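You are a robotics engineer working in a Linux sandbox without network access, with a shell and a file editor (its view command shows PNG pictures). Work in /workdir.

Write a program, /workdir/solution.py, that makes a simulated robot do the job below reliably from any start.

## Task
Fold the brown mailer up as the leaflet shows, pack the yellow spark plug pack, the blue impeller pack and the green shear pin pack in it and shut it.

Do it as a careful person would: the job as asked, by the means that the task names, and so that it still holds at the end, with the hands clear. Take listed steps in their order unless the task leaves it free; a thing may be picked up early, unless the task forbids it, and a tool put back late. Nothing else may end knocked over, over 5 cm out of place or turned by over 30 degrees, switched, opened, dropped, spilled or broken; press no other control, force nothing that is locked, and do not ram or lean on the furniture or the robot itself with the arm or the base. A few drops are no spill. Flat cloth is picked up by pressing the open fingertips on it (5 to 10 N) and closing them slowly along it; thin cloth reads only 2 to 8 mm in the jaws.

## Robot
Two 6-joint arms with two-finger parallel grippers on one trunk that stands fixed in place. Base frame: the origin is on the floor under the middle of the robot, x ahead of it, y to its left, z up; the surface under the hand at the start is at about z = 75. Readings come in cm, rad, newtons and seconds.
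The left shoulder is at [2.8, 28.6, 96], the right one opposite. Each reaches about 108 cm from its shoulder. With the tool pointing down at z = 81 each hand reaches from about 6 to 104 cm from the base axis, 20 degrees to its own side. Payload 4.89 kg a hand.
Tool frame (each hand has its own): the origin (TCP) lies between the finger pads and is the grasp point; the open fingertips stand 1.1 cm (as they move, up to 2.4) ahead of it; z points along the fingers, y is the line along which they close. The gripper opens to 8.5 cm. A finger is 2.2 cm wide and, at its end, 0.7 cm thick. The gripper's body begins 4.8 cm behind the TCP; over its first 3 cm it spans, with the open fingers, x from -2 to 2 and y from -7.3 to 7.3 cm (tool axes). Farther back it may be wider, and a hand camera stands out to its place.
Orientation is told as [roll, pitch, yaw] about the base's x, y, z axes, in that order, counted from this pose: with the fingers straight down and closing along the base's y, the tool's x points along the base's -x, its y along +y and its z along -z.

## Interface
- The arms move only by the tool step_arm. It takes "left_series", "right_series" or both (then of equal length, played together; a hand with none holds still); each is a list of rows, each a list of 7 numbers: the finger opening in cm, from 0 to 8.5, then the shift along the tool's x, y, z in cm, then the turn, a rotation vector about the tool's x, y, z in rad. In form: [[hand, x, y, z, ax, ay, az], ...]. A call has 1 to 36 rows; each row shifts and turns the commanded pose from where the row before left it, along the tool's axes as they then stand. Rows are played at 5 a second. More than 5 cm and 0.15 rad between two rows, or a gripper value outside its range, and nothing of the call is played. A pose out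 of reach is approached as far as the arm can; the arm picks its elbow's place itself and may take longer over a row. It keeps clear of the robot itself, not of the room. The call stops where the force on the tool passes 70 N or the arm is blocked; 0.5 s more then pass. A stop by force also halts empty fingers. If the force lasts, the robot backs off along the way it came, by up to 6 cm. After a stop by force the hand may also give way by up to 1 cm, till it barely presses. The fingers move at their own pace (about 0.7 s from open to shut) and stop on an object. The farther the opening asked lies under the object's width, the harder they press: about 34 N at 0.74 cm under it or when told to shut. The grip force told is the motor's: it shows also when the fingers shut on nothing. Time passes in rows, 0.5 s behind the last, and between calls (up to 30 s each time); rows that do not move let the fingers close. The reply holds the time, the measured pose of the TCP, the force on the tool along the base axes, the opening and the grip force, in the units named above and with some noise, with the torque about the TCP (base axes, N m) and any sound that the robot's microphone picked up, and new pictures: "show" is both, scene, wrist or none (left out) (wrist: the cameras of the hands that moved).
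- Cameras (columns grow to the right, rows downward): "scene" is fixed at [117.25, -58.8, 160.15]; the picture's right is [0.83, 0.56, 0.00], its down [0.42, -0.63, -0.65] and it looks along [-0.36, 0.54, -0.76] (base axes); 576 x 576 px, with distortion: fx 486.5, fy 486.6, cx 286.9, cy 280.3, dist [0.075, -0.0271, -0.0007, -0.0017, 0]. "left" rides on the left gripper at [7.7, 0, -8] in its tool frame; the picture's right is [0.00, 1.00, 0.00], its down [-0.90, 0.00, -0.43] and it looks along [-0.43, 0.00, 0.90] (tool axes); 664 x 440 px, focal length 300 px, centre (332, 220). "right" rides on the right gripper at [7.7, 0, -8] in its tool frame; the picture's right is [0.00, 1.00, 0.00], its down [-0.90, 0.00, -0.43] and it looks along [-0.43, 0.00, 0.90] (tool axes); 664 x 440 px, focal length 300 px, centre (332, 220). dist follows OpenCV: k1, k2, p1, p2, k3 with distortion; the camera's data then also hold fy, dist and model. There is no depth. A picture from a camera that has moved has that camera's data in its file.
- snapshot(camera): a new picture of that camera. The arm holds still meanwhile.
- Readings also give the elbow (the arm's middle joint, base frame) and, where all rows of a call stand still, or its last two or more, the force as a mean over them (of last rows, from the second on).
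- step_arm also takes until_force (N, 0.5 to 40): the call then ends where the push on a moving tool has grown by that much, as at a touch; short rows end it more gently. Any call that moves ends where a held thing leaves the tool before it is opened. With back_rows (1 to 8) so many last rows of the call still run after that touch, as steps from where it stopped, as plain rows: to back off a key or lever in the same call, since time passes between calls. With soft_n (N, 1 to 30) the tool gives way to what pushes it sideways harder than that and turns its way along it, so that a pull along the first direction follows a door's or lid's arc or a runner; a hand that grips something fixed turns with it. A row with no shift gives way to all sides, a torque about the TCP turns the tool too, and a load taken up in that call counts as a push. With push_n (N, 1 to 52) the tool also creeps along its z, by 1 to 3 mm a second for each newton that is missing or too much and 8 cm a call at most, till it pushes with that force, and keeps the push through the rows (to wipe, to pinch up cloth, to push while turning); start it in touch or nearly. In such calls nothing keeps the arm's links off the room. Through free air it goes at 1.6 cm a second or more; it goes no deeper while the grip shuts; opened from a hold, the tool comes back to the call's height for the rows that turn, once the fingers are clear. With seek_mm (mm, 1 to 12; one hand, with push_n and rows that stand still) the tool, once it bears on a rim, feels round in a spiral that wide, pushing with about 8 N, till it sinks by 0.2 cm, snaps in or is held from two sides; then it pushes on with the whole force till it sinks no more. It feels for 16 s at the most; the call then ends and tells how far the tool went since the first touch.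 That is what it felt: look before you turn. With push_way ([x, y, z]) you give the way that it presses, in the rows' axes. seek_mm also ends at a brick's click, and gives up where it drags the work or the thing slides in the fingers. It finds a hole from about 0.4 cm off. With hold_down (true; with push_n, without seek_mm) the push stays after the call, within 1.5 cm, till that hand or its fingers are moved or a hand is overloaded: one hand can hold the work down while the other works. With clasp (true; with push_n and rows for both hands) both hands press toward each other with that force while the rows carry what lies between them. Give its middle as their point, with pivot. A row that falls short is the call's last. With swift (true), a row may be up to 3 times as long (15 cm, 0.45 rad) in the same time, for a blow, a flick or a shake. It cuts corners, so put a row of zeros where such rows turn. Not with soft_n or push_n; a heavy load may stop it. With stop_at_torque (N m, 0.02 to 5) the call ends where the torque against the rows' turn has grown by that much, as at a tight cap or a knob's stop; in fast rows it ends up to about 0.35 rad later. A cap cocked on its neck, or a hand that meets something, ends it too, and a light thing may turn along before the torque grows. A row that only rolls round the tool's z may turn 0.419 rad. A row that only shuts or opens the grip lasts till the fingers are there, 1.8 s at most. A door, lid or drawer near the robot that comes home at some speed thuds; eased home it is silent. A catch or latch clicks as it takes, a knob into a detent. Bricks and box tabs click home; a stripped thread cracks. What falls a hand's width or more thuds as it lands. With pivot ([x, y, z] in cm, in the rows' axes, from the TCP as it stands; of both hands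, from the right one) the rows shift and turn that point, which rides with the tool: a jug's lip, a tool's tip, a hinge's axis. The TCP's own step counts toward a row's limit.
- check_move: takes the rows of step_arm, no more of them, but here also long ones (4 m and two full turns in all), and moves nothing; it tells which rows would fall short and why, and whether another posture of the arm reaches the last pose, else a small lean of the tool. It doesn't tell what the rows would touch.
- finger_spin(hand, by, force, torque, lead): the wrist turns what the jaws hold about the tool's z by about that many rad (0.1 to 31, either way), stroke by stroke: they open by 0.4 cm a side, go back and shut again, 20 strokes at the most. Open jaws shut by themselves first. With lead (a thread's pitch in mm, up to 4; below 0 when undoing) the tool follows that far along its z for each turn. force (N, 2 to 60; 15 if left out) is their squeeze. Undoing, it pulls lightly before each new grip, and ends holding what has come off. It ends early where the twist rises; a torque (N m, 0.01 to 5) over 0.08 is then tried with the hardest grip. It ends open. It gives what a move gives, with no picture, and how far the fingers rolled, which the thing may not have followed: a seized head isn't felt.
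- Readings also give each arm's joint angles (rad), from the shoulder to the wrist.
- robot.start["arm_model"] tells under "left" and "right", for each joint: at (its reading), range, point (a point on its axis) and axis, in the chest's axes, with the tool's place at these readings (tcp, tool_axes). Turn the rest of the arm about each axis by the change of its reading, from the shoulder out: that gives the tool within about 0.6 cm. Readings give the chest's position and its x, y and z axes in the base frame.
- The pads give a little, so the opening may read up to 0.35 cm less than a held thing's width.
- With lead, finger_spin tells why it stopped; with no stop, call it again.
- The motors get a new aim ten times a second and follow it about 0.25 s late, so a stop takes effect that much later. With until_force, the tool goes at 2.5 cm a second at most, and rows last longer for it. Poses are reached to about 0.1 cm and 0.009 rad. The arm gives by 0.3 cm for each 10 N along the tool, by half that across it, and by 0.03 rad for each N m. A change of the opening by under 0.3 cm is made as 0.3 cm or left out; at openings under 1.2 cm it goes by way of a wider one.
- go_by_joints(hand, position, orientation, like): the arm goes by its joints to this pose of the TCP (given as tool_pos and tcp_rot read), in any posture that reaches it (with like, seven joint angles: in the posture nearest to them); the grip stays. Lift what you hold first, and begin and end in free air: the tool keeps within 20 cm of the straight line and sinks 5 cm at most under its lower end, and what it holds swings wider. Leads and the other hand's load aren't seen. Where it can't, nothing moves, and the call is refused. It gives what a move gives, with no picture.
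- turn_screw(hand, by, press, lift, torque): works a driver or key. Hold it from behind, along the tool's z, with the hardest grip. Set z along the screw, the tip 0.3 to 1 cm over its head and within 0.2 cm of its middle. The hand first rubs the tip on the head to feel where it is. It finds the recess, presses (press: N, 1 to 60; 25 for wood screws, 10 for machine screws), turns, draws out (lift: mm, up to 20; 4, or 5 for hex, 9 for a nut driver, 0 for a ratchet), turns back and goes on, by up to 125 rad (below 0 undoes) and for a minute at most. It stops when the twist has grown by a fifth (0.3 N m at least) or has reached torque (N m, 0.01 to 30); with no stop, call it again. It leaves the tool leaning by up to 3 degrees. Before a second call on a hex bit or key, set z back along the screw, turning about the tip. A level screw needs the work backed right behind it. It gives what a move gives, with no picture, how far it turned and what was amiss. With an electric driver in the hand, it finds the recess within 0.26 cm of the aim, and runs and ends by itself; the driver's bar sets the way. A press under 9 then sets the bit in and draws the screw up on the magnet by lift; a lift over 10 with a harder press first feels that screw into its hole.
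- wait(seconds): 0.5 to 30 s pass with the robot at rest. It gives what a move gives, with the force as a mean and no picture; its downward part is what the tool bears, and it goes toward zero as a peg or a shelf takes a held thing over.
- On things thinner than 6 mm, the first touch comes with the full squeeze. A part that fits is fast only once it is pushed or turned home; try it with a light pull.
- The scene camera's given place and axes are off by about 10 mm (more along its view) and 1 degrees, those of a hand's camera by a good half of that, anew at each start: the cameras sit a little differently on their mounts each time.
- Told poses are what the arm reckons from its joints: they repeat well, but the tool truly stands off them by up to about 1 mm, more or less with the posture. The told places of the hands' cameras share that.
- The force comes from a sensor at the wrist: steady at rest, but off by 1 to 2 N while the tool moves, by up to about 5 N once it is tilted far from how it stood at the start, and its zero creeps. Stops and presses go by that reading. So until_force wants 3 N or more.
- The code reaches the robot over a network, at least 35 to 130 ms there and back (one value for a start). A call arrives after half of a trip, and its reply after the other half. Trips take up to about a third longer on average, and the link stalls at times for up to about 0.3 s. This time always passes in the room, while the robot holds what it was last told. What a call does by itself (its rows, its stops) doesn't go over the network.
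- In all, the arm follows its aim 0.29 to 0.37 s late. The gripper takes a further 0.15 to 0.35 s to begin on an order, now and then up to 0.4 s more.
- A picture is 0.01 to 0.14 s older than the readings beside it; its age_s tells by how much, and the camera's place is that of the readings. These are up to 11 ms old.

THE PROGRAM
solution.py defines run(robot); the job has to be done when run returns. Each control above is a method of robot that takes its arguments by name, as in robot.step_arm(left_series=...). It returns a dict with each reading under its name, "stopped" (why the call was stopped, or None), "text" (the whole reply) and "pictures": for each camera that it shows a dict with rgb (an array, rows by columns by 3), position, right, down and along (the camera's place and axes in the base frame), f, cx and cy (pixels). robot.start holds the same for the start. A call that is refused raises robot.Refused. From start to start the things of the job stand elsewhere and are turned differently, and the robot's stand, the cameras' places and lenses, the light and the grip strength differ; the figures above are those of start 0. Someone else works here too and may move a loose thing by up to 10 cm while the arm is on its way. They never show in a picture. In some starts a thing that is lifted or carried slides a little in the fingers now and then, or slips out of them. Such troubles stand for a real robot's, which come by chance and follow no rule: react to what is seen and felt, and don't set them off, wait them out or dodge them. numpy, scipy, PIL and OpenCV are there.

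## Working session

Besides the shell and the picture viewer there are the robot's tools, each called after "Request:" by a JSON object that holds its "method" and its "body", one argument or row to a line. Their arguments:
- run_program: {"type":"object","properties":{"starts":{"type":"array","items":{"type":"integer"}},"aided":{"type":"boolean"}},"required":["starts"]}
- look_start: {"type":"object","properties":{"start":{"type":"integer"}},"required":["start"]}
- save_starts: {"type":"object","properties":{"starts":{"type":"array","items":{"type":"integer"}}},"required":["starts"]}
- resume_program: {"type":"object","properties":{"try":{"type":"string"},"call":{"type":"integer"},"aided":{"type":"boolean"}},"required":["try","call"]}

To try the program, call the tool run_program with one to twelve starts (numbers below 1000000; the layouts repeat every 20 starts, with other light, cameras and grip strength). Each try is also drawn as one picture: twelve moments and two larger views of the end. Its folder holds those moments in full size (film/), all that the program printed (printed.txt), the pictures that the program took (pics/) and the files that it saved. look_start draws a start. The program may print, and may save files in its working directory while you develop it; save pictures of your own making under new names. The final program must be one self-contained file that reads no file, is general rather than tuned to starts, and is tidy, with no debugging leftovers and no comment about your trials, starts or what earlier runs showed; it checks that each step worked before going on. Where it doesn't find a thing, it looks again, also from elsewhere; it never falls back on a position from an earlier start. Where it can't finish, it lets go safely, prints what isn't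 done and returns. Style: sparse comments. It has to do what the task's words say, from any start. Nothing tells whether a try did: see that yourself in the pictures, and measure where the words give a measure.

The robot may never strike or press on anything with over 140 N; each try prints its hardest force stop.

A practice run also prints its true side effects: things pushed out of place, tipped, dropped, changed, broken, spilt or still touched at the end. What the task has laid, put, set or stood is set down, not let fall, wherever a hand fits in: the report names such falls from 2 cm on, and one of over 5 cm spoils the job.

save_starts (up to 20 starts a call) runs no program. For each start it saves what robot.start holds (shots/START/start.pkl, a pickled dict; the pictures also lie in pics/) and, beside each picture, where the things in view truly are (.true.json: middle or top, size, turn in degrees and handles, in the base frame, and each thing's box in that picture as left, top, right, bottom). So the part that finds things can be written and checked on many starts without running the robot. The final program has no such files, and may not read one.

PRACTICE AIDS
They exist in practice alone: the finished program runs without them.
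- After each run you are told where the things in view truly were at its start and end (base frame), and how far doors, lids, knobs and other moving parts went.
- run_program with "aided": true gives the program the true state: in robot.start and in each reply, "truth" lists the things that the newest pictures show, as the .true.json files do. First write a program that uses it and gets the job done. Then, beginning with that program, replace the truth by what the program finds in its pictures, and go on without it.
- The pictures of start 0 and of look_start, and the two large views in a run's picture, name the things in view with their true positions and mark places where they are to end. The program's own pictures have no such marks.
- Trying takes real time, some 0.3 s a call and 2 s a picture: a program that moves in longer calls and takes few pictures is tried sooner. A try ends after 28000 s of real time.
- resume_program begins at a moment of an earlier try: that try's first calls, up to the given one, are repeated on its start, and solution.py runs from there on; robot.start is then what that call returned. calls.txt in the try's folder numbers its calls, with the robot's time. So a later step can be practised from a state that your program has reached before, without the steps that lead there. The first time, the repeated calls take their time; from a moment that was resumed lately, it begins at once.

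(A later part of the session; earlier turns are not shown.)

```bash
cd /workdir && cat src/f_shut.py
```

```text
# ---------------------------------------------------------------- packing and shutting

SLOTS = {GREEN: (-3.0, -1), YELLOW: (3.8, 1), BLUE: (0.8, 0)}  # the u to set down at and the side to push toward


class Job(Folding):
    def grasp(self, pack, state, height=0.0):
        """The pose that takes the pack across its width, with the camera away from the lid."""
        centre = vec(state['x'], state['y'], TABLE + state['z'] + 0.6)
        way = unit((centre - self.point((0, 12, 0))) * (1, 1, 0)) - 0.8 * U
        camera = max(state['yaw'], state['yaw'] + 180, key=lambda deg: heading(deg) @ way)
        R = tool(camera, *(11 * heading(camera)[:2]))
        return centre - R[:, 2] * tip_length(pack.width) + Z * height, R, pack.width + 1.2

    def approach(self, k, pack):
        """Ends just over the pack, having seen it from there; looks round where it is not as last seen."""
        lookouts = [(24 * k, 0), (3 * k, -3), (38 * k, 8), (38 * k, -10), (28 * k, 20)]
        state, near = self.packs[pack], 0
        for _ in range(13):
            if state is None:
                require(lookouts, f'the {pack.name} is not in sight')
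                self.go(k, moved(self.arms.aim[k], Z * 6), self.at((*lookouts.pop(0), 22), tool(lean_v=-11)), 2)
                x, y, _ = self.arms.aim[k][0]
                state, near = self.spot(pack, [self.arms.view(HAND[k])], {'x': x, 'y': y, 'z': 0}, 36), 0
                continue
            u, v, _ = self.local(vec(state['x'], state['y'], TABLE))
            if 10 < u * k < 18.5 and abs(v) < 12:
                self.go(k, moved(self.arms.aim[k], Z * 8), self.parked(k))
                self.shift(*self.point(U * (u - 21 * k))[:2], self.state['yaw'])
                near = False
            over = self.grasp(pack, state, 5 if near else 12)
            self.go(k, moved(self.arms.aim[k], Z * max(0, over[0][2] - self.arms.aim[k][0][2])), over, 2)
            view = self.arms.view(HAND[k])
            seen = self.packs[pack] = self.spot(pack, [view], state, 13)
            stays = False
            if seen:
                turned = wrap(seen['yaw'] - state['yaw'], 90 if pack.length - pack.width < 0.5 else 180)
                seen['yaw'] = state['yaw'] + turned
                stays = max(abs(seen['x'] - state['x']), abs(seen['y'] - state['y']), abs(turned) / 8) < 1.5
            way = self.way_to_room(k, pack, view) if stays else None
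            if way is not None:
                self.drag(k, pack, way)
            elif stays and near:
                return
            state, near = seen, stays and way is None
        raise Trouble(f'the {pack.name} does not lie still')

    def way_to_room(self, k, pack, view):
        """How the pack has to shift so that no wall or other pack is where a finger has to go; None if not at all."""
        state = self.packs[pack]
        middle, turn = vec(state['x'], state['y'], TABLE), rot(Z, state['yaw'])
        if self.is_inside(middle):
            way = vec(SLOTS[pack][0] * k, 0.35, 0) - self.local(middle)
            return None if np.all(abs(way) < (0.45, 1.5, 1)) else self.axes @ way
        for other in list(SLOTS)[list(SLOTS).index(pack) + 1:]:
            seen = self.spot(other, [view], state, 10)
            for along, across, _ in (other.posed(other.samples, seen)[0] - middle) @ turn if seen else []:
                if abs(along) < 1.8 and abs(across) < pack.width / 2 + 2:
                    return -1.8 * np.sign(across) * turn[:, 1]
        return None

    def drag(self, k, pack, way):
        """Draws the pack along by the fingertips on its top; the other hand holds the box down if it lies in there."""
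        state, R = self.packs[pack], self.arms.aim[k][1]
        middle = vec(state['x'], state['y'], TABLE + state['z'] + pack.height)
        top = middle - R[:, 2] * tip_length(0), R, 0
        if self.is_inside(middle):
            self.press(-k, -9.2 * k, 0, outward(-k, 45), (0, 0, 12), level=6.6)
        self.go(k, moved(top, Z * 6), 2, moved(top, Z * 3), 1)
        self.go(k, moved(top, -Z * 0.7), step=0.25, until_force=4)
        self.go(k, *[moved(self.arms.aim[k], by) for by in (-Z * 0.25, way - Z * 0.25, way + Z * 2)], step=0.5)
        if self.is_inside(middle):
            self.go(-k, moved(self.arms.aim[-k], Z * 3), self.parked(-k))
        state.update(x=state['x'] + way[0], y=state['y'] + way[1])

    def is_packed(self, pack):
        state = self.packs[pack]
        return state and np.all(abs(self.local(pack.posed(pack.corners, state)[0]) - 0.3 * V) < (9, 5.5, 4))

    def pack(self, pack):
        self.doubts, k = [], self.packer
        u, side = k * vec(*SLOTS[pack])
        if self.holder:
            self.shift(*self.room([(k - 14, k + 14, -8, 9), (-20, 20, 9, 22)], 53, min(self.place[1], 21), -90))
        self.approach(k, pack)
        self.pick(k, pack)
        self.set_down(k, pack, u)
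        if side:
            start, end, R = u - (pack.width / 2 + 2) * side, (6.8 - pack.width) * side, tool(lean_v=-11)
            self.go(k, self.at((start, 0.35, 4.2), R), 3, self.at((start, 0.35, 1), R), 1,
                    self.at((end, 0.35, 1), R), 2, self.at((end - side * 0.6, 0.35, 1), R), step=1.5)
        self.go(k, moved(self.arms.aim[k], Z * 6), self.at((0, -1, 14), tool(lean_v=-11), 6))
        self.packs[pack] = self.spot(pack, self.look([k]), self.state, 12)
        self.go(k, self.at((24 * k, -3, 14), tool(lean_v=-11), 6))
        require(self.is_packed(pack), f'the {pack.name} does not lie in the mailer')

    def pick(self, k, pack):
        state, squeeze = self.packs[pack], pack.width - 0.8
        self.go(k, self.grasp(pack, state, 3.5))
        if self.go(k, self.grasp(pack, state), step=0.5, until_force=8):
            require(self.tips(k)[2] < state['z'] + pack.height - 0.55, 'a finger landed on something')
            self.go(k, moved(self.arms.aim[k], Z * 0.15))
        self.picked, self.packs[pack] = moved(self.arms.aim[k], gap=squeeze), None
        require(-0.45 < self.arms.set_gap(k, squeeze) - pack.width < 0.9, f'the {pack.name} is not in the fingers')

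    def set_down(self, k, pack, u):
        """Lifts the held pack, sees how it sits in the fingers, and lowers it till it bears on the base."""
        def at(u, v, z):
            return self.at((u, v, z), tool(lean_v=-11), pack.width, self.picked[2])

        halt, detour = (20 * k, -2, 5.5), []
        if self.is_inside(self.picked[0]):
            detour = [moved(self.picked, Z * 8), at(18.5 * k, 0, 9)]
        elif self.local(self.picked[0])[1] > 10:
            detour = [at(25 * k, 0, 5.5)]
        self.go(k, moved(self.picked, Z * 2), moved(self.picked, Z * 4), *detour, at(*halt), 1, carrying=True)
        require(self.arms.holds(k), f'the {pack.name} slipped out')
        x, y, z = self.point(halt - Z * 0.6)
        held = {'x': x, 'y': y, 'z': z - TABLE, 'yaw': self.state['yaw'] + 90}
        spread = {'x': 1, 'y': 1, 'z': 0.5, 'yaw': 1}
        seen, agree, _ = find(self.look([k, -k])[:1], pack, held, 3, 1, [held['yaw']], spread)
        v = 0.35 - (self.axes[:2, 1] @ (seen['x'] - x, seen['y'] - y) if agree > 15 else 0)
        self.go(k, at(18.5 * k, v, 9), at(u + k, v, 9), at(u, v, 8.5), 1, *[at(u, v, z) for z in (7, 5.5, 4.2, 3.2)],
                carrying=True)
        self.go(k, at(u, v, 0.5), step=0.3, until_force=4, carrying=True)
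        require(self.tips(k)[2] < 2.6, f'the {pack.name} does not go down')
        self.picked = None
        self.arms.set_gap(k, pack.width + 0.7)
        self.go(k, moved(self.arms.aim[k], Z * 3), 1, step=1.5)

    def shift(self, x, y, yaw):
        self.grip(-1)
        self.slide(x, y, yaw)
        self.release()
        self.move({k: [self.parked(k)] for k in HAND})

    def make_ready(self):
        """Brings the box farther out, where the hands can lean toward the robot, and off the leaflet's place."""
        self.doubts, box = [], (-13, 13, -8, 9)
        self.go(self.packer, self.parked(self.packer))
        if self.home:
            self.shift(*self.room([box], self.home['x'] + 11, max(self.place[1], -7), -106))
        else:
            self.shift(*self.room([box, (-20, 20, 9, 22)], 61, min(self.place[1], 14), -106))
        self.look([1, -1])

    def on_lid(self, lid, bend=None):
        """Origin and axes of the lid, or of the tuck flap at that bend: z runs along the panel, v out of its back."""
        back = rot(U, np.clip(self.state['back wall'], 87, 90) - 90)
        origin, turn = vec(0, 6.15, 0.15) + back @ Z * 6.29, back @ rot(U, lid)
        return (origin, turn) if bend is None else (origin + turn @ Z * 11.98, turn @ rot(U, bend))

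    def wings(self):
        """Both hands bend the wings and bring the lid over till the wings are inside the side walls."""
        names = {k: HAND[k] + ' lid wing' for k in HAND}
        self.doubts = [angles('lid', 0, 60), *[angles(name, 0, 90, 15) for name in names.values()]]
        self.move({k: [self.at((18 * k, -4, 22), outward(k), 4)] for k in HAND})
        self.look([1, -1], self.doubts)

        def at(k, lid, wing, gap, back=0):
            origin, turn = self.on_lid(lid)
            bent = rot(Z, -k * wing)
            tips = origin + turn @ (vec(9.2 * k, 0, 7.7 + back) + bent @ U * k * 3)
            return self.at(tips, turn @ bent @ outward(k), 0, gap)

        def both(*keys):
            self.move({k: [key if isinstance(key, int) else at(k, *key) for key in keys] for k in HAND})

        lid, bent = self.state['lid'], np.mean([self.state[name] for name in names.values()])
        both((lid, bent, 4, 9), 1, (lid, bent, 4), 1)
        both((lid, bent, 0))
        require(all(0.15 < self.arms.gap(k) < 0.7 for k in HAND), 'a wing is not in the fingers')
        upright = min(lid, 10)
        both((upright, bent, 0), *[(upright, wing, 0) for wing in np.linspace(bent, 96, 13)[1:]], 2,
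             *[(deg, 96, 0) for deg in np.linspace(upright, 58, 10)[1:]], (58, 90, 0))
        self.arms.wait(5)
        both((50, 90, 0))
        both((50, 90, 2))
        both((50, 90, 2, 5), 1)
        self.move({k: [moved(self.arms.aim[k], self.axes @ U * 8 * k), self.at((22 * k, -4, 20), outward(k), 2)]
                   for k in HAND})
        self.state.update({'lid': 42, **dict.fromkeys(names.values(), 88)})
        self.look([1, -1], self.doubts)
        require(self.state['lid'] > 27 and min(self.state[name] for name in names.values()) > 75,
                'the wings are not inside')

    def back(self, point, normal):
        """Sets the right fingertips behind that point, so that the light box cannot give way."""
        R = tool(0, 45, 25)
        stop = self.touching(R, point, normal)
        self.go(1, self.at((20, 12, 16), R), moved(stop, self.axes @ vec(2, 2.5, 2)), stop)

    def tuck_flap(self):
        """The left hand takes the flap from the side and bends it, while the right one backs the lid."""
        self.doubts = [angles('lid', 12, 72), angles('tuck flap', 0, 90, 10)]
        lid, bent = self.state['lid'], self.state['tuck flap']

        def at(lid, bend, u, gap):
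            origin, turn = self.on_lid(lid, bend)
            return self.at(origin + turn @ vec(-u, 0, 3.2), turn @ np.column_stack([Z, -V, U]), 0, gap)

        origin, turn = self.on_lid(47)
        self.back(origin + turn @ Z * 2, turn @ V)
        self.go(-1, moved(at(lid, bent, 12, 3.5), Z * 4), at(lid, bent, 11.5, 3.5), 1, at(lid, bent, 6.3, 3.5), 1)
        require(0.15 < self.arms.set_gap(-1, 0) < 0.7, 'the tuck flap is not in the fingers')
        self.go(-1, *[at(*key, 6.3, 0) for key in np.linspace((lid, bent), (47, 95), 13)[1:]], 15,
                *[at(47, bend, 6.3, 0) for bend in (87, 78, 69, 60)])
        self.arms.set_gap(-1, 2.5)
        self.move({-1: [at(47, 60, 11.5, 2.5), 1, self.at((-17, -4, 22), outward(-1), 6)],
                   1: [self.arms.drawn_back(1, 14), self.at((24, -4, 20), outward(1))]})
        self.state.update({'lid': 42, 'tuck flap': 54})
        self.look([1, -1], self.doubts)
        require(self.state['tuck flap'] > 30, 'the tuck flap is not bent')

    def shut(self):
        """One hand, astride the lid's front crease, guides the flap in and presses; the other backs the box."""
        def inside(lid):
            return 180 - lid - np.degrees(np.arcsin(12 * (1 - np.sin(np.radians(lid))) / 5.6))

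        def astride(lid, bend, back=0, wider=0):
            (a, A), (b, B) = self.on_lid(lid), self.on_lid(lid, bend)
            a, b = a + A @ vec(0, 0.15, 9), b + B @ vec(0, 0.15, 3.8)
            across = unit(b - a)
            R = np.column_stack([-U, -across, np.cross(U, across)])
            return self.at((a + b) / 2 - R[:, 2] * back, R, min(np.linalg.norm(b - a) + wider, 8.5))

        def pressing(lid, lean):
            origin, turn = self.on_lid(lid)
            R = tool(180, lean_v=-lean)
            return self.at(origin + turn @ vec(0, 0.15, 9) - R[:, 1] * 2.6, R, 5.2)

        self.doubts = [[{'lid': lid, 'tuck flap': bend} for lid in range(24, 91, 6) for bend in (50, 68)]
                       + [{'lid': lid, 'tuck flap': inside(lid)} for lid in range(66, 91, 3)],
                       *[angles(HAND[k] + ' lid wing', 45, 90, 15) for k in HAND]]
        lid, bend = self.state['lid'], self.state['tuck flap']
        self.back(vec(0, 6.3, 4.3), V)
        if bend < inside(max(lid, 62)) - 8:
            self.go(-1, astride(lid, bend, 7, 1.5), astride(lid, bend, 1.5, 1.5), astride(lid, bend, 0, 0.6), 1,
                    *[astride(*key) for key in np.linspace((lid, bend), (max(lid, 54), 118), 9)[1:]], 3)
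            self.go(-1, *[astride(deg, 118) for deg in (57, 60, 63, 66, 69)], 2, pressing(70, 32), 2, pressing(72, 15))
        else:
            self.go(-1, moved(pressing(lid, 5), Z * 6), pressing(lid, 5))
        self.go(-1, *[pressing(deg, 5) for deg in (76, 80, 84, 87, 90, 92) if deg > lid], 10)
        self.lift_off(-1)
        self.lift_off(1)
        self.move({k: [self.at((24 * k, -6, 14), tool(lean_u=30 * k))] for k in HAND})
        self.arms.wait(4)
        self.state.update({'lid': 90, 'tuck flap': 90})
        self.look([1, -1], self.doubts)
        require(self.state['lid'] > 84 and self.state['tuck flap'] > 80, 'the lid does not stay shut')

    def steps(self):
        return [('raising the front wall', self.front_wall), ('raising the back wall', self.back_wall),
                *[(f'folding the {HAND[k]} ears in', partial(self.ears, k)) for k in (1, -1)],
                *[(f'rolling the {HAND[k]} side wall', partial(self.side_wall, k)) for k in (-1, 1)],
                *[(f'packing the {pack.name}', partial(self.pack, pack)) for pack in SLOTS],
                ('setting the box ready', self.make_ready),
                ('bending the wings', self.wings), ('bending the tuck flap', self.tuck_flap),
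                ('shutting the lid', self.shut)]

    def attempt(self, name, step):
        for tries in range(6):
            try:
                if tries:
                    self.withdraw()
                    self.look([1, -1], self.doubts)
                step()
                return True
            except (Trouble, self.robot.Refused) as trouble:
                print(f'{name}: {trouble}')
        return False


def run(robot):
    job = Job(robot)
    steps = job.steps()
    try:
        job.prepare()
        while steps and job.attempt(*steps[0]):
            del steps[0]
        if steps:
            job.withdraw()
        elif job.home:
            job.put_leaflet_back()
    except (Trouble, robot.Refused) as trouble:
        print(trouble)
    undone = [name for name, _ in steps] + ['putting the leaflet back'] * bool(job.home)
    print('not done: ' + ', '.join(undone) if undone else 'the mailer is packed and shut')
```

```bash
cd /workdir && cat src/a_head.py src/b_see.py
```

```text
"""Folds the mailer, packs the three spares packs in it and shuts it.

Units are cm, degrees and newtons. The mailer's frame has its origin on the table under the middle of the base,
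u to the right as seen from the front wall, v toward the lid and z up.
"""
import re
from functools import partial
from itertools import product

import cv2
import numpy as np
from scipy.spatial.transform import Rotation

U, V, Z = np.eye(3)
TABLE = 75.0
CARD = 0.3
BOARD = 0.9
HAND = {1: 'right', -1: 'left'}


class Trouble(Exception):
    pass


def vec(*a):
    return np.array(a, float)


def unit(v):
    return np.asarray(v, float) / np.linalg.norm(v)


def rot(axis, deg):
    return cv2.Rodrigues(unit(axis) * np.radians(deg))[0]


def heading(deg):
    return vec(np.cos(np.radians(deg)), np.sin(np.radians(deg)), 0)


def wrap(deg, period=360):
    return (deg + period / 2) % period - period / 2


# ---------------------------------------------------------------- the die-cut blank

def die():
    """Panels as (name, parent, point on the crease, direction away from the crease, convex outline)."""
    def mirrored(half):
        return half + [(-u, v) for u, v in half[::-1]]

    panels = [('base', None, None, None, mirrored([(10.33, -6.15), (10.33, 6.15)])),
              ('front wall', 'base', (0, -6.15), -V, mirrored([(10.0, -6.15), (10.0, -12.42)])),
              ('back wall', 'base', (0, 6.15), V, mirrored([(10.0, 6.15), (10.0, 12.44)])),
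              ('lid', 'back wall', (0, 12.44), V, mirrored([(9.2, 12.44), (9.2, 24.42)])),
              ('tuck flap', 'lid', (0, 24.42), V,
               mirrored([(8.7, 24.42), (8.7, 27.9), (8.45, 28.95), (7.75, 29.72), (6.7, 30.02)]))]
    ear = [(10.0, 6.35), (15.55, 6.35), (15.55, 10.6), (13.1, 11.97), (10.0, 12.2)]
    wing = [(9.2, 12.62), (11.7, 13.8), (13.7, 16.3), (14.5, 17.9), (14.5, 21.85), (9.2, 23.65)]
    for k, side in HAND.items():
        for name, parent, crease, outline in [
                ('front ear', 'front wall', 10.0, [(u, -v) for u, v in ear]),
                ('back ear', 'back wall', 10.0, ear),
                ('lid wing', 'lid', 9.2, wing),
                ('outer wall', 'base', 10.33, [(10.33, -6.25), (16.63, -6.25), (16.63, 6.25), (10.33, 6.25)]),
                ('wall top', side + ' outer wall', 16.63, [(16.63, -5.8), (17.3, -5.8), (17.3, 5.8), (16.63, 5.8)]),
                ('inner wall', side + ' wall top', 17.3, [(17.3, -5.78), (23.3, -5.5), (23.3, 5.5), (17.3, 5.78)])]:
            panels.append((f'{side} {name}', parent, (k * crease, 0), k * U, [(k * u, v) for u, v in outline]))
    return panels


class Shape:
    """Convex prisms; each has corners, points on its top, and samples along its edges with the edges' directions."""

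    def __init__(self, prisms, spacing, coarse):
        self.corners, self.inner, self.samples, self.tangents = [], [], [], []
        for outline, low, high in prisms:
            faces = [np.array([(u, v, z) for u, v in outline], float) for z in (low, high)]
            edges = [(a, b) for face in faces for a, b in zip(face, np.roll(face, 1, 0))]
            if high - low > 1:
                edges += list(zip(*faces))
            points, ways = [], []
            for a, b in edges:
                n = max(1, int(np.linalg.norm(b - a) / spacing))
                points += [a + (b - a) * (i + 0.5) / n for i in range(n)]
                ways += [unit(b - a)] * n
            us, vs = (np.linspace(a, b, 2 * int((b - a) / coarse) + 3)[1::2]
                      for a, b in zip(np.min(outline, 0), np.max(outline, 0)))
            self.inner.append(np.array([(u, v, high) for u in us for v in vs
                                        if cv2.pointPolygonTest(np.float32(outline), (u, v), False) > 0]))
            self.corners.append(np.vstack(faces))
            self.samples.append(np.array(points))
            self.tangents.append(np.array(ways))

    def posed(self, parts, state):
        return [points @ R.T + origin for points, (R, origin) in zip(parts, self.frames(state))]


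class Mailer(Shape):
    PANELS = die()
    HINGES = [panel[0] for panel in PANELS[1:]]

    def __init__(self):
        super().__init__([(panel[4], -CARD / 2, CARD / 2) for panel in self.PANELS], 0.6, 3.5)

    def frames(self, state):
        frames = {}
        for name, parent, crease, out, _ in self.PANELS:
            if parent is None:
                frames[name] = (rot(Z, state['yaw']) @ rot(-V, state['roll']),
                                vec(state['x'], state['y'], TABLE + CARD / 2 + state['z']))
            else:
                R, origin = frames[parent]
                turn, point = rot((out[1], -out[0], 0), state[name]), vec(*crease, 0)
                frames[name] = R @ turn, origin + R @ (point - turn @ point)
        return list(frames.values())

    @staticmethod
    def contrast(view):
        return view.red - view.blue - 0.12, view.card, view.table, view.likeness


class Pack(Shape):
    def __init__(self, name, length, width, height, colour):
        self.name, self.length, self.width, self.height, self.colour = name, length, width, height, colour
        outline = [(a * length / 2, b * width / 2) for a, b in ((1, 1), (-1, 1), (-1, -1), (1, -1))]
        super().__init__([(outline, 0, height)], 0.4, 0.9)

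    @staticmethod
    def frames(state):
        return [(rot(Z, state['yaw']), vec(state['x'], state['y'], TABLE + state['z']))]

    def contrast(self, view):
        coloured = morph(self.colour(view.red, view.blue) & (view.light > 22), cv2.MORPH_OPEN, 2)
        body = morph(coloured, cv2.MORPH_CLOSE, 11)
        band = view.light < 0.62 * cv2.morphologyEx(view.light, cv2.MORPH_CLOSE, np.ones((13, 13), np.uint8))
        ground = morph((view.card | view.table) & ~band, cv2.MORPH_OPEN, 3) & ~body
        tone = cv2.GaussianBlur(0.5 - ground.astype(np.float32), (0, 0), 1.0)
        return tone, morph(body, cv2.MORPH_DILATE, 25) & ~ground, ground, body - np.float32(1) * ground


class Leaflet(Shape):
    """A sheet that leans back from the front edge of its foot; the origin is the middle of that edge."""

    def __init__(self):
        super().__init__([([(21, 0), (21, 29.7), (-21, 29.7), (-21, 0)], -0.2, 0)], 1.2, 4)

    @staticmethod
    def frames(state):
        return [(rot(Z, state['yaw']) @ rot(U, 60), vec(state['x'], state['y'], TABLE + 0.3))]

    @staticmethod
    def contrast(view):
        white = (abs(view.red - 0.05) < 0.09) & (abs(view.blue + 0.08) < 0.09) & (view.light > 60)
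        paper = morph(morph(white, cv2.MORPH_OPEN, 3), cv2.MORPH_CLOSE, 41) & ~view.table
        return view.red + 0.07, white, view.table, paper - np.float32(2) * view.table


MAILER, LEAFLET = Mailer(), Leaflet()
GREEN = Pack('green shear pin pack', 7.0, 4.2, 2.0, lambda red, blue: (red < -0.3) & (blue < -0.15))
YELLOW = Pack('yellow spark plug pack', 9.0, 2.6, 2.4, lambda red, blue: (red > 0) & (blue < -0.65 - 1.5 * red))
BLUE = Pack('blue impeller pack', 5.6, 5.4, 2.6, lambda red, blue: (red < -0.35) & (blue > 0.3))


# ---------------------------------------------------------------- pictures

HALO = 0.6  # pixels by which blur widens a bright outline
GRID = np.stack(np.meshgrid(np.arange(0.0, 130), np.arange(-100.0, 100), [TABLE], indexing='ij'), -1)[:, :, 0]


def morph(mask, operation, size):
    return cv2.morphologyEx(mask.view(np.uint8), operation, np.ones((size, size), np.uint8)) > 0


def sample(image, pixels, smooth=False):
    if image.dtype == bool:
        image = image.view(np.uint8)
    pixels = pixels.astype(np.float32).reshape(len(pixels), -1, 2)
    return cv2.remap(image, pixels, None, cv2.INTER_LINEAR if smooth else cv2.INTER_NEAREST)


def table_tint(tints, red, blue):
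    """Adds these tints to the camera's tally, and finds the table's: the card's lies a fixed step from it."""
    tints += np.histogram2d(red, blue, 80, [(-1, 1)] * 2)[0]
    count, levels = cv2.GaussianBlur(tints, (0, 0), 1), np.arange(-1, 1, 0.025) + 0.0125
    reds, blues = levels[:-16, None], levels[None, 14:]
    usual = np.exp(-((reds + 0.22) ** 2 + (blues - 0.06) ** 2) / 0.08)
    pairs = count[:-16, 14:] * np.sqrt(count[16:, :-14] + 1) * usual
    row, column = np.unravel_index(pairs.argmax(), pairs.shape)
    return reds[row, 0], blues[0, column]


class View:
    """A picture, its colours balanced on the table top and sorted into card and table.

    mount corrects the camera's told place and axes; a state may add to it under the keys (camera, 0..5).
    """

    def __init__(self, camera, picture, mount, tints):
        self.camera, self.lens, self.mount, self.contrasts = camera, picture, mount, {}
        self.axes = np.array([picture['right'], picture['down'], picture['along']], float)
        self.position = np.array(picture['position'], float)
        rgb = cv2.GaussianBlur(picture['rgb'].astype(np.float32), (0, 0), 0.7) + 3
        self.size = rgb.shape[:2]
        red, blue = np.log(rgb[..., 0] / rgb[..., 1]), np.log(rgb[..., 2] / rgb[..., 1])
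        lit = rgb[..., 1] > 70
        tint = table_tint(tints, red[lit], blue[lit])
        top = lit & (abs(red - tint[0]) < 0.13) & (abs(blue - tint[1]) < 0.13)
        if top.mean() > 0.02:
            tint = np.median(red[top]), np.median(blue[top])
        rgb *= np.exp([-0.22 - tint[0], 0, 0.06 - tint[1]]).astype(np.float32)
        self.red, self.blue = np.log(rgb[..., 0] / rgb[..., 1]), np.log(rgb[..., 2] / rgb[..., 1])
        self.light = rgb[..., 1]
        self.table = (abs(self.red + 0.24) < 0.17) & (abs(self.blue - 0.07) < 0.15) & (self.light > 25)
        self.card = ((self.red > 0.1) & (self.red < 0.75) & (self.blue < -0.15) & (self.blue > -0.5 - 1.2 * self.red)
                     & (rgb[..., 0] - rgb[..., 2] > 16))
        self.likeness = self.card - np.float32(2) * self.table

    def against(self, free):
        """Takes brown for the mailer only in front of free table, since board and floor are brown too."""
        row, column = np.indices(self.size)
        lens = self.lens
        rays = np.dstack([column - lens['cx'], row - lens['cy'], np.full(self.size, lens['f'])]) @ self.axes
        ground = self.position + rays * (TABLE - self.position[2]) / np.minimum(rays[..., 2:], -1)
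        self.likeness[self.card & (sample(morph(free, cv2.MORPH_ERODE, 3), (ground - GRID[0, 0])[..., 1::-1]) == 0)] = 0
        return self

    def contrast(self, shape):
        """Images of: a tone that is positive on the shape, its inside, its background, and the likeness to it."""
        if shape not in self.contrasts:
            self.contrasts[shape] = shape.contrast(self)
        return self.contrasts[shape]

    def project(self, points, state):
        mount, lens = self.mount + [state.get((self.camera, i), 0.0) for i in range(6)], self.lens
        p = (points - self.position) @ (Rotation.from_rotvec(np.radians(mount[3:])).as_matrix() @ self.axes).T
        p += mount[:3]
        depth = np.maximum(p[..., 2], 1.0)
        x, y = p[..., 0] / depth, p[..., 1] / depth
        if lens.get('dist') is not None:
            k1, k2, p1, p2, k3 = lens['dist']
            r2 = np.minimum(x * x + y * y, 1.0)
            radial = 1 + r2 * (k1 + r2 * (k2 + r2 * k3))
            x, y = (x * radial + 2 * p1 * x * y + p2 * (r2 + 2 * x * x),
                    y * radial + p1 * (r2 + 2 * y * y) + 2 * p2 * x * y)
        return np.stack([lens['cx'] + lens['f'] * x, lens['cy'] + lens.get('fy', lens['f']) * y], -1) - 0.5

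    def silhouette(self, shape, state, scale=1):
        mask = np.zeros((self.size[0] * scale, self.size[1] * scale), np.uint8)
        for corners in shape.posed(shape.corners, state):
            pixels = np.clip((self.project(corners, state) + 0.5) * scale - 0.5, -4000, 4000)
            cv2.fillConvexPoly(mask, cv2.convexHull(np.round(pixels * 16).astype(np.int32)), 1, shift=4)
        return mask


def outline_offsets(view, shape, state, reach):
    """The samples on the shape's silhouette, their outward normals, and how far out the seen outline lies."""
    points = np.vstack(shape.posed(shape.samples, state))
    pixels = view.project(points, state)
    ahead = [p + 0.1 * t for p, t in zip(shape.samples, shape.tangents)]
    along = view.project(np.vstack(shape.posed(ahead, state)), state) - pixels
    normals = along[:, ::-1] * (1, -1) / (np.linalg.norm(along, axis=1, keepdims=True) + 1e-9)
    mask = view.silhouette(shape, state, 3)
    probes = pixels[:, None] + normals[:, None] * vec(-4, -2, -0.7, 0.7, 2, 4)[:, None]
    covered = sample(mask, (probes + 0.5) * 3 - 0.5) > 0
    flip = covered[:, 3]
    normals[flip], covered[flip] = -normals[flip], covered[flip, ::-1]
    framed = np.all((pixels > 4) & (pixels < np.array(view.size[::-1]) - 5), 1)
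    index = np.flatnonzero(framed & covered[:, 1] & covered[:, 2] & ~covered[:, 3:].any(1)
                           & ((points - view.position) @ view.axes[2] > 5))
    if not len(index):
        return index, normals[index], np.zeros(0), np.zeros(0, bool)
    steps = np.arange(-reach - 3, reach + 5.0)
    probes = pixels[index, None] + normals[index, None] * steps[:, None]
    tone, inner, outer, _ = view.contrast(shape)
    tone, inner, outer = sample(tone, probes, True), sample(inner, probes) > 0, sample(outer, probes) > 0
    a, b = tone[:, 3:-4], tone[:, 4:-3]
    crossing = (a > 0) & (b <= 0) & (inner[:, 1:-6] | inner[:, :-7]) & (outer[:, 6:-1] | outer[:, 7:])
    offsets = np.where(crossing, steps[3:-4] + a / np.maximum(a - b, 1e-6) - HALO, np.inf)
    offsets = offsets[np.arange(len(index)), abs(offsets).argmin(1)]
    # where the outside is seen just inside the outline, or the outline is found, the sample tells something
    telling = np.isfinite(offsets) | outer[:, reach]
    return index, normals[index], offsets, telling


def fit(views, shape, state, spread, reaches=(24, 16, 10, 6, 4, 3, 3)):
    """Moves the entries of state that spread names till the shape's outline lies on the pictures.

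    Returns the new state, and the count and share of outline samples that agree with it.
    """
    names, state = list(spread), dict(state)
    prior, sigma = np.array([state.get(n, 0.0) for n in names]), np.array([spread[n] for n in names], float)
    values = prior.copy()
    for reach in reaches:
        state.update(zip(names, values))
        H, g, agree, told = np.diag(sigma ** -2), (prior - values) / sigma ** 2, 0, 0
        points = np.vstack(shape.posed(shape.samples, state))
        trials = [{**state, n: state[n] + 0.02} for n in names]
        moved = [points if isinstance(n, tuple) else np.vstack(shape.posed(shape.samples, t))
                 for n, t in zip(names, trials)]
        for view in views:
            index, normals, offsets, telling = outline_offsets(view, shape, state, reach)
            agree, told = agree + np.sum(abs(offsets) < 2), told + telling.sum()
            found = np.isfinite(offsets)
            if found.sum() < 3:
                continue
            index, normals, offsets = index[found], normals[found], offsets[found]
            here = view.project(points[index], state)
            J = np.stack([np.sum((view.project(p[index], t) - here) * normals, 1) / 0.02
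                          for p, t in zip(moved, trials)], 1)
            noise = max(1.0, reach / 3)
            weights = 1 / (1 + (offsets / noise) ** 2) / noise ** 2 / max(1.0, len(index) / 50)
            H += J.T @ (J * weights[:, None])
            g += J.T @ (weights * offsets)
        values = values + np.linalg.solve(H, g)
    state.update(zip(names, values))
    return state, agree, agree / max(told, 1)


def search(views, shape, state, reach, step, yaws):
    """For each yaw the place within reach that lays the shape best on its colour; the best of them first."""
    local = np.vstack(shape.posed(shape.inner, {**state, 'x': 0, 'y': 0, 'yaw': 0}))
    shifts = np.arange(-reach, reach + step / 2, step)
    places = np.array([(state['x'] + a, state['y'] + b, 0) for a in shifts for b in shifts])
    found = []
    for yaw in yaws:
        points = places[:, None] + local @ rot(Z, yaw).T
        scores = sum(sample(view.contrast(shape)[3], view.project(points, state)).mean(1) for view in views)
        x, y, _ = places[scores >= scores.max() - 0.02].mean(0) if reach < 6 else places[scores.argmax()]
        found.append((scores.max(), {**state, 'x': x, 'y': y, 'yaw': yaw}))
    return [state for _, state in sorted(found, key=lambda entry: -entry[0])]


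def find(views, shape, state, reach, step, yaws, spread):
    """Searches coarsely, then finely, and fits; returns the best result of fit."""
    results = []
    for rough in search(views, shape, state, reach, step, yaws)[:4]:
        close = search(views, shape, rough, 1.5 * step, step / 4, rough['yaw'] + np.arange(-6, 7, 3))[0]
        results.append(fit(views, shape, close, spread))
    return max(results, key=lambda result: result[1] * result[2])


def choose(views, state, options):
    """The mailer's state with that option whose silhouette covers most card and least table.

    What the pictures cannot tell apart is settled by the nearness to the given state.
    """
    def score(option):
        trial = {**state, **option}
        covered = sum(np.sign(view.likeness[view.silhouette(MAILER, trial) > 0]).sum() for view in views)
        return covered - 2 * sum(abs(value - state[name]) for name, value in option.items())

    return {**state, **max(options, key=score)}
```

```bash
cd /workdir && for s in 20 100; do echo == $s; tail -n 14 runs/076_start$s/log.txt | cut -c1-330; tail -n 5 runs/076_start$s/printed.txt | cut -c1-400; done; cat dev/dbg.py
```

```text
== 20
  File "solution.py", line 742, in prepare
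    self.bring_round()
    ~~~~~~~~~~~~~~~~^^
  File "solution.py", line 824, in bring_round
    self.move({k: [(middle + share * way + rot(Z, share * spin) @ (p - middle), *rest)
    ~~~~~~~~~^^^^^^^^^^^^^^^^^^^^^^^^^^^^^^^^^^^^^^^^^^^^^^^^^^^^^^^^^^^^^^^^^^^^^^^^^
                   for share in np.linspace(0, 1, 35)[1:]] + [2] for k in hands for p, *rest in [self.arms.aim[k]]})
                   ^^^^^^^^^^^^^^^^^^^^^^^^^^^^^^^^^^^^^^^^^^^^^^^^^^^^^^^^^^^^^^^^^^^^^^^^^^^^^^^^^^^^^^^^^^^^^^^^^
  File "solution.py", line 1368, in move
    return _move(self, routes, step, turn, *a, **k)
  File "solution.py", line 455, in move
    raise Trouble(stopped)
<run_path>.Trouble: stopped in row 3 (right hand): the force on the tool passed its limit at 70 N (the readings are from after the stop); the commanded pose is now the measured one

    return _move(self, routes, step, turn, *a, **k)
  File "solution.py", line 455, in move
    raise Trouble(stopped)
<run_path>.Trouble: stopped in row 3 (right hand): the force on the tool passed its limit at 70 N (the readings are from after the stop); the commanded pose is now the measured one

== 100
  File "solution.py", line 742, in prepare
    self.bring_round()
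    ~~~~~~~~~~~~~~~~^^
  File "solution.py", line 824, in bring_round
    self.move({k: [(middle + share * way + rot(Z, share * spin) @ (p - middle), *rest)
    ~~~~~~~~~^^^^^^^^^^^^^^^^^^^^^^^^^^^^^^^^^^^^^^^^^^^^^^^^^^^^^^^^^^^^^^^^^^^^^^^^^
                   for share in np.linspace(0, 1, 35)[1:]] + [2] for k in hands for p, *rest in [self.arms.aim[k]]})
                   ^^^^^^^^^^^^^^^^^^^^^^^^^^^^^^^^^^^^^^^^^^^^^^^^^^^^^^^^^^^^^^^^^^^^^^^^^^^^^^^^^^^^^^^^^^^^^^^^^
  File "solution.py", line 1368, in move
    return _move(self, routes, step, turn, *a, **k)
  File "solution.py", line 455, in move
    raise Trouble(stopped)
<run_path>.Trouble: stopped in row 36 (right hand): the force on the tool passed its limit at 70 N (the readings are from after the stop); the commanded pose is now the measured one

    return _move(self, routes, step, turn, *a, **k)
  File "solution.py", line 455, in move
    raise Trouble(stopped)
<run_path>.Trouble: stopped in row 36 (right hand): the force on the tool passed its limit at 70 N (the readings are from after the stop); the commanded pose is now the measured one



# ---- development only
import inspect, pickle, base64, time as _time
np.set_printoptions(precision=2, suppress=True, linewidth=220)
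RESUME = None; LAST = None; TRIES = 2; FIX = True
LOG = []; FITS = []; LOOKS = []
_fit = fit
def fit(*a, **k):
    r = _fit(*a, **k); FITS.append((int(r[1]), round(float(r[2]), 2))); return r
def say(*a, loud=False):
    LOG.append(' '.join(map(str, a)))
    if loud: print(*a)
def short(n):
    return n.replace('left ', 'L').replace('right ', 'R').replace(' wall', '').replace('lid wing', 'wing').replace('tuck ', '').replace(' ear', 'E').replace('wall ', '')
PATHS = []; _move = Arms.move
def move(self, routes, step=4.0, turn=0.14, *a, **k):
    w = '>'.join(f.function for f in inspect.stack(0)[::-1] if f.function not in ('run', 'attempt', 'go', 'move', '<module>', 'both') and f.filename == __file__)
    for h, r in routes.items(): PATHS.append((self.robot.n + 1, w, h, trace(self.aim[h], r, step, turn)))
    return _move(self, routes, step, turn, *a, **k)
Arms.move = move
class Spy:
    def __init__(s, robot, n=0):
        s.r, s.n, s.Refused, s.start, s.seen, s.truth, s.job, s.t = robot, n, robot.Refused, robot.start, {}, {}, None, 0
        s.take(robot.start); s.shown = {}
    def take(s, r):
        t = r.get('truth') or []; t = t['things'] if isinstance(t, dict) else t
        s.seen = {x['name'].replace('brown mailer ', ''): x for x in t}; s.truth.update(s.seen); s.t = r.get('time', s.t)
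    def true(s, T=None):
        T = T or s.seen; A = []; P = []; Y = []
        for n, (q, d) in {'brown mailer': ((0, 0), 0), 'back wall': ((0, 6.15), 0), 'front wall': ((0, -6.15), 180), 'left outer wall': ((-10.33, 0), -90), 'right outer wall': ((10.33, 0), 90)}.items():
            t = T.get(n)
            if t is None: continue
            A.append(q); P.append((t.get('pivot') or t['centre'])[:2])
            if 'axis' in t: Y.append(heading(np.degrees(np.arctan2(t['axis'][1], t['axis'][0])) + d))
        st = {h: T[h]['now'] for h in Mailer.HINGES if h in T}
        if Y:
            y = np.mean(Y, 0); yaw = np.degrees(np.arctan2(y[1], y[0])); c = np.mean(np.array(P) - np.array(A) @ rot(Z, yaw)[:2, :2].T, 0)
            st.update(x=c[0], y=c[1], yaw=yaw)
        return st
    def __getattr__(s, name):
        def call(**k):
            w = '>'.join(f.function for f in inspect.stack(0)[::-1] if f.function not in ('run', 'attempt', 'go', 'move', 'call', '<module>', '<listcomp>', 'view', 'both') and f.filename == __file__)
            s.n += 1
            try: r = getattr(s.r, name)(**k)
            except s.Refused as e:
                say(s.n, w, 'REFUSED', e, loud=True); raise
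            if name == 'check_move':
                say(s.n, w, 'check', r['text'][:300]); return r
            s.take(r)
            if name == 'snapshot':
                s.views.append(dict(s.seen)); return r
            old, s.job.arms.reply = s.job.arms.reply, r; out = []
            for h in HAND:
                F = s.job.force(h)
                if HAND[h] + '_series' in k or np.linalg.norm(F) > 4: out.append(f"{HAND[h][0].upper()}{s.job.tips(h)}F{np.round(F).astype(int)}g{s.job.arms.gap(h):.2f}".replace('  ', ' '))
            s.job.arms.reply = old; st = s.true(); ch = {h: v for h, v in st.items() if abs(v - s.shown.get(h, 0)) > (0.12 if h in 'xy' else 0.7 if h == 'yaw' else 1.4)}; s.shown.update(ch)
            ex = [l[:200] for l in r['text'].split('\n') if not l.startswith(('time', 'left_', 'right_', 'chest', 'stopped', 'stops so', 'left joints', 'right joints'))]
            say(s.n, f'{s.t:.0f}s', w, *out, '|', *[f'{short(h)}={v:.1f}' if h in ('x', 'y', 'yaw') else f'{short(h)}={v:.0f}' for h, v in ch.items()], (r["stopped"] or "")[:190], *ex)
            return r
        return call
    views = []
class Debug(Job):
    def look(self, hands, doubts=()):
        prior = dict(self.state); del FITS[:]; spy = self.robot; del spy.views[:]; failed = None; views = []; view = self.arms.view
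        self.arms.view = lambda c: views.append(view(c)) or views[-1]
        try: super().look(hands, doubts)
        except Trouble as t: failed = t
        del self.arms.view
        T = {}; [T.update(v) for v in spy.views]; st = spy.true(T) if T else {}
        err = {h: self.state[h] - v for h, v in st.items()}
        e = {short(h): round(float(v), 2 if h in 'xy' else 1) for h, v in err.items() if h in ('x', 'y', 'yaw') or abs(v) > 4}
        bad = failed or any(abs(v) > (0.5 if h in 'xy' else 2.5 if h == 'yaw' else 12 if any(h in o[0] for o in doubts) else 999) for h, v in err.items())
        say('   look', spy.n, 'BAD' if bad else '', failed or '', FITS, e)
        LOOKS.append(dict(n=spy.n, hands=hands, doubts=doubts, prior=prior, true=st, got=dict(self.state), mounts={c: m.copy() for c, m in self.arms.mounts.items()}))
        if bad and FIX and 'x' in st: self.state.update(st)
        elif failed: raise failed
        return views
    def spot(self, pack, views, near, reach):
        del FITS[:]; r = super().spot(pack, views, near, reach); t = self.robot.seen.get(pack.name) or self.robot.truth.get(pack.name)
        say('   spot', self.robot.n, pack.name[:5], FITS, r and t and vec(r['x'] - t['centre'][0], r['y'] - t['centre'][1], r['z'] + TABLE - t['foot_top_z'][0], wrap(r['yaw'] - t['yaw'], 180)),
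            t and ('true', self.local(np.array(t['centre'])), wrap(t['yaw'] - self.state['yaw'], 180).__round__(), t['tilt']))
        return r
    def find_leaflet(self, near):
        del FITS[:]; r = super().find_leaflet(near); t = self.robot.truth.get('mailer leaflet')
        say('   leaflet', self.robot.n, FITS, {k: round(float(v), 1) for k, v in r.items()}, t and (t['centre'], t['yaw'], t['tilt'])); return r
    def search_leaflet(self):
        del FITS[:]; r = super().search_leaflet(); say('   leaflet rough', self.robot.n, FITS, {k: round(float(v), 1) for k, v in r.items()}); return r
    def survey(self):
        del FITS[:]; super().survey(); say('   survey', self.robot.n, FITS[:12], {k: round(float(self.state[k]), 1) for k in ('x', 'y', 'yaw')}, self.packer)
        cv2.imwrite(f'free{self.robot.n}.png', np.uint8(self.free) * 255)
    def belief(self):
        return dict(state=self.state, doubts=self.doubts, packs={p.name: v for p, v in self.packs.items()}, free=self.free, place=self.place, holder=self.holder, home=self.home, aside=self.aside, packer=self.packer, mounts=self.arms.mounts, aim=self.arms.aim, n=self.robot.n)
def run(robot):
    b = RESUME and robot.start["time"] > 0 and pickle.loads(base64.b64decode(RESUME)); spy = Spy(robot, b['n'] if b else 0); job = spy.job = Debug(spy); steps = job.steps(); B = {}
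    try:
        if b:
            job.state, job.doubts, job.free, job.place, job.holder, job.arms.mounts, job.arms.aim = (b[k] for k in ('state', 'doubts', 'free', 'place', 'holder', 'mounts', 'aim'))
            job.arms.aim = job.arms.aim or {k: (*job.arms.pose(k), job.arms.gap(k)) for k in HAND}
            job.packs = {p: b['packs'][p.name] for p in SLOTS}; first = b['step']; job.home, job.aside, job.packer = b.get('home'), b.get('aside'), b.get('packer', 1)
        else:
            job.prepare(); first = 0; st = spy.true(spy.truth)
            say('survey', FITS[-3:], vec(*[job.state[k] - st.get(k, 0) for k in ('x', 'y', 'yaw')]), job.arms.mounts['left'], job.arms.mounts['right'])
        steps += [('leaflet back', job.put_leaflet_back)] * bool(job.home)
        steps = STEPS(job) if 'STEPS' in globals() else steps
        for i, (name, step) in list(enumerate(steps))[first:LAST]:
            B[i] = pickle.loads(pickle.dumps({**job.belief(), 'step': i})); say('==', i, name, 'after call', spy.n, f't={spy.t:.0f}')
            for tries in range(TRIES):
                try:
                    if tries: job.withdraw(); job.look([1, -1], job.doubts)
                    step(); break
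                except (Trouble, robot.Refused) as t: say('TROUBLE', i, spy.n, str(t)[:110], loud=True)
            else: break
        else: B[i + 1] = {**job.belief(), 'step': i + 1}
        say('end', {short(h): round(v, 1) for h, v in spy.true(spy.truth).items()}); print('end', max(B), round(spy.t))
    except Exception:
        import traceback; say(traceback.format_exc(), loud=True)
    finally:
        open('log.txt', 'w').write('\n'.join(LOG) + '\n'); pickle.dump((B, LOOKS), open('belief.pkl', 'wb')); pickle.dump(PATHS, open('paths.pkl', 'wb'))
```

```bash
cd /workdir && for s in 20 60 100 80; do echo == $s; grep -n "bring_round" runs/076_start$s/log.txt | cut -c1-200 | grep -v File | head -n 22; done
```

```text
== 20
31:40 73s prepare>bring_round>press R[-0.23 8.92 0.58]F[0 0 1]g0.00 | 
32:41 75s prepare>bring_round>press R[-0.28 9.  0.18]F[-1 2 8]g0.00 | 
33:42 76s prepare>bring_round>press R[-0.28 9.  0.17]F[-2 0 16]g0.00 | 
34:43 84s prepare>bring_round R[-2.38 39.28 0.19]F[ 1 -8 18]g0.00 | x=66.0 y=-19.5 
35:44 85s prepare>bring_round R[-2.45 39.76 6.37]F[0 0 0]g0.00 | x=65.8 
44:58 106s prepare>bring_round>press R[-1.11 8.8  0.61]F[0 0 0]g0.00 | 
45:59 108s prepare>bring_round>press R[-1.05 8.95 0.19]F[0 1 8]g0.00 | 
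46:60 109s prepare>bring_round>press R[-1.06 8.94 0.17]F[ 1 2 20]g0.00 | 
47:61 117s prepare>bring_round R[-2.65 14.01 0.19]F[ 3 -8 18]g0.00 | x=61.4 y=-20.9 
48:62 118s prepare>bring_round R[-2.81 14.45 6.44]F[ 0 0 -1]g0.00 | x=61.2 
57:76 138s prepare>bring_round>press R[-19.75  7.37  0.23]F[0 0 0]g0.00 | 
58:77 139s prepare>bring_round>press R[-19.77  7.37 -0.07]F[0 0 1]g0.00 | 
59:78 140s prepare>bring_round>press R[-19.77  7.37 -0.07]F[0 1 8]g0.00 | 
60:79 144s prepare>bring_round>press R[-19.77  7.37 -0.08]F[ 0 2 11]g0.00 L[19.9 -7.39 0.31]F[0 0 0]g0.00 | 
61:80 145s prepare>bring_round>press R[-19.77  7.37 -0.08]F[ 0 2 11]g0.00 L[19.93 -7.38 -0.04]F[0 1 0]g0.00 | 
62:81 146s prepare>bring_round>press R[-19.77  7.37 -0.08]F[ 0 2 11]g0.00 L[19.93 -7.37 -0.05]F[1 3 8]g0.00 | 
63:82 147s prepare>bring_round R[-19.84  6.38 -0.07]F[ 0 -1 4]g0.00 L[20.19 -6.92 -0.02]F[0 1 0]g0.00 | yaw=91.7 stopped in row 3 (right hand): the force on the tool passed its limit at 70 N (the read
69:    self.bring_round()
== 60
31:40 74s prepare>bring_round>press R[-0.12 9.12 0.64]F[0 0 0]g0.00 | 
32:41 76s prepare>bring_round>press R[-0.15 9.19 0.3 ]F[-1 3 8]g0.00 | 
33:42 77s prepare>bring_round>press R[-0.14 9.19 0.29]F[-2 1 15]g0.00 | 
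34:43 85s prepare>bring_round R[-2.23 39.48 0.25]F[-1 -7 18]g0.00 | x=67.4 y=-19.2 yaw=91.7 
35:44 86s prepare>bring_round R[-2.29 40.01 6.43]F[-1 1 -1]g0.00 | x=67.2 
44:58 108s prepare>bring_round>press R[-0.96 8.8  0.41]F[0 0 0]g0.00 | 
45:59 110s prepare>bring_round>press R[-0.93 8.8  0.28]F[ 0 1 12]g0.00 | 
46:60 111s prepare>bring_round>press R[-0.93 8.8  0.26]F[-3 2 21]g0.00 | 
47:61 119s prepare>bring_round R[-2.66 15.63 0.26]F[ 3 -8 19]g0.00 | x=61.6 y=-20.9 
48:62 120s prepare>bring_round R[-2.74 16.15 6.4 ]F[-1 0 -1]g0.00 | x=61.4 
57:76 140s prepare>bring_round>press R[-19.96  7.27  0.23]F[-1 0 0]g0.00 | 
58:77 142s prepare>bring_round>press R[-19.97  7.23 -0. ]F[0 1 3]g0.00 | 
59:78 143s prepare>bring_round>press R[-19.97  7.24 -0. ]F[ 0 3 11]g0.00 | 
60:79 146s prepare>bring_round>press R[-19.97  7.24 -0. ]F[ 0 3 11]g0.00 L[19.9 -7.53 0.25]F[0 1 0]g0.00 | 
61:80 148s prepare>bring_round>press R[-19.97  7.24 -0. ]F[ 0 3 11]g0.00 L[19.92 -7.5 -0.02]F[-1 0 1]g0.00 | 
62:81 149s prepare>bring_round>press R[-19.97  7.24 -0. ]F[ 0 2 11]g0.00 L[19.92 -7.5 -0.03]F[0 1 6]g0.00 | 
63:82 150s prepare>bring_round R[-20.03  6.22 -0. ]F[-1 0 0]g0.00 L[20.52 -6.46 0.03]F[0 0 0]g0.00 | x=61.2 y=-20.6 yaw=94.6 stopped in row 4 (right hand): the force on the tool passed its limit at 70
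69:    self.bring_round()
== 100
31:40 70s prepare>bring_round>press R[-0.18 9.01 0.5 ]F[0 0 0]g0.00 | 
32:41 72s prepare>bring_round>press R[-0.22 9.1  0.26]F[-2 1 8]g0.00 | 
33:42 73s prepare>bring_round>press R[-0.21 9.1  0.25]F[ 0 3 18]g0.00 | 
34:43 81s prepare>bring_round R[-2.26 39.13 0.27]F[0 1 0]g0.00 | x=66.8 y=-19.3 stopped in row 36 (right hand): the force on the tool passed its limit at 70 N (the readings are from after the stop); t
40:    self.bring_round()
== 80
31:40 76s prepare>bring_round>press R[-0.33 8.8  0.52]F[0 0 0]g0.00 | 
32:41 77s prepare>bring_round>press R[-0.38 8.9  0.27]F[-2 0 8]g0.00 | 
33:42 79s prepare>bring_round>press R[-0.38 8.9  0.25]F[ 0 2 18]g0.00 | 
34:43 87s prepare>bring_round R[-2.34 37.68 0.23]F[ 0 -9 22]g0.00 | x=67.1 y=-19.8 yaw=88.9 
35:44 88s prepare>bring_round R[-2.4 38.31 6.22]F[0 0 0]g0.00 | x=66.9 
44:58 110s prepare>bring_round>press R[-1.5  8.43 0.48]F[0 0 0]g0.00 | 
45:59 112s prepare>bring_round>press R[-1.48 8.42 0.25]F[-1 -1 12]g0.00 | 
46:60 113s prepare>bring_round>press R[-1.48 8.43 0.24]F[ 0 3 19]g0.00 | 
47:61 121s prepare>bring_round R[-4.18 14.84 0.22]F[ 4 -7 19]g0.00 | x=61.6 y=-22.0 
48:62 123s prepare>bring_round R[-4.35 15.28 6.4 ]F[0 0 0]g0.00 | x=61.5 
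57:76 143s prepare>bring_round>press R[-20.01 -7.43  0.09]F[0 0 0]g0.00 | 
58:77 145s prepare>bring_round>press R[-20.  -7.38 -0.03]F[0 1 5]g0.00 | 
59:78 146s prepare>bring_round>press R[-20.  -7.38 -0.03]F[ 0 -2 8]g0.00 | 
60:79 150s prepare>bring_round>press R[-20.  -7.38 -0.03]F[ 0 -2 8]g0.00 L[20.04 7.37 0.29]F[0 0 0]g0.00 | 
61:80 151s prepare>bring_round>press R[-20.  -7.38 -0.03]F[ 0 -2 8]g0.00 L[19.95 7.44 -0.07]F[0 0 1]g0.00 | 
62:81 152s prepare>bring_round>press R[-20.  -7.38 -0.03]F[ 0 -2 8]g0.00 L[19.95 7.44 -0.08]F[1 1 7]g0.00 | 
63:82 160s prepare>bring_round R[-19.3  18.47 -0.02]F[-4 -5 9]g0.00 L[ 10.12 -12.43 -0.08]F[5 3 9]g0.00 | x=59.9 y=-26.0 yaw=24.3 
64:83 162s prepare>bring_round R[-19.13 18.68  6.6 ]F[0 0 0]g0.00 L[ 10.13 -12.43  6.67]F[0 0 0]g0.00 | yaw=23.5 
73:97 184s prepare>bring_round>press R[17.35 -8.47 0.12]F[0 0 0]g0.00 | 
74:98 185s prepare>bring_round>press R[17.31 -8.46 -0.01]F[-1 0 5]g0.00 | 
75:99 186s prepare>bring_round>press R[17.32 -8.45 -0.02]F[-1 -1 8]g0.00 | 
76:100 190s prepare>bring_round>press R[17.32 -8.45 -0.02]F[-1 -1 8]g0.00 L[-10.45 26.51  0.25]F[0 1 1]g0.00 | 
```

```bash
cd /workdir && ls runs/076_start20 | head -20; sed -n 80,84p runs/076_start20/calls.txt | cut -c1-400; grep -il "hardest" runs/076_start20/* 2>/dev/null; grep -n "bring_round" runs/076_start120/log.txt | cut -c1-200 | grep -v press
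```

```text
belief.pkl
calls.txt
film
film.png
free38.png
free56.png
free74.png
free9.png
log.txt
paths.pkl
pics
printed.txt
solution.py
80 145.0 s step_arm
81 146.3 s step_arm
82 147.4 s step_arm
34:43 86s prepare>bring_round R[-2.26 39.15 0.21]F[ 1 -7 20]g0.00 | x=65.8 y=-19.5 
35:44 87s prepare>bring_round R[-2.35 39.64 6.32]F[0 0 0]g0.00 | 
47:61 120s prepare>bring_round R[-4.44 13.51 0.21]F[ 2 -7 21]g0.00 | x=61.5 y=-21.8 
48:62 121s prepare>bring_round R[-4.65 13.92 6.4 ]F[0 0 0]g0.00 | 
63:82 159s prepare>bring_round R[-19.24 18.44 -0.06]F[-3 -3 7]g0.00 L[ 9.97 -12.51 -0.04]F[ 5 3 10]g0.00 | x=59.8 y=-26.0 yaw=24.3 
64:83 160s prepare>bring_round R[-19.12 18.59  6.62]F[0 0 0]g0.00 L[ 9.88 -12.5  6.63]F[0 0 1]g0.00 | yaw=23.5 
79:103 198s prepare>bring_round R[-18.3  -6.9  -0.03]F[ 3 -5 10]g0.00 L[23.86 7.51 -0.03]F[-1 6 10]g0.00 | x=55.1 y=-22.3 yaw=-83.1 
80:104 199s prepare>bring_round R[-18.47 -6.7  6.52]F[0 0 0]g0.00 L[23.87 7.42 6.63]F[0 0 0]g0.00 | 
```

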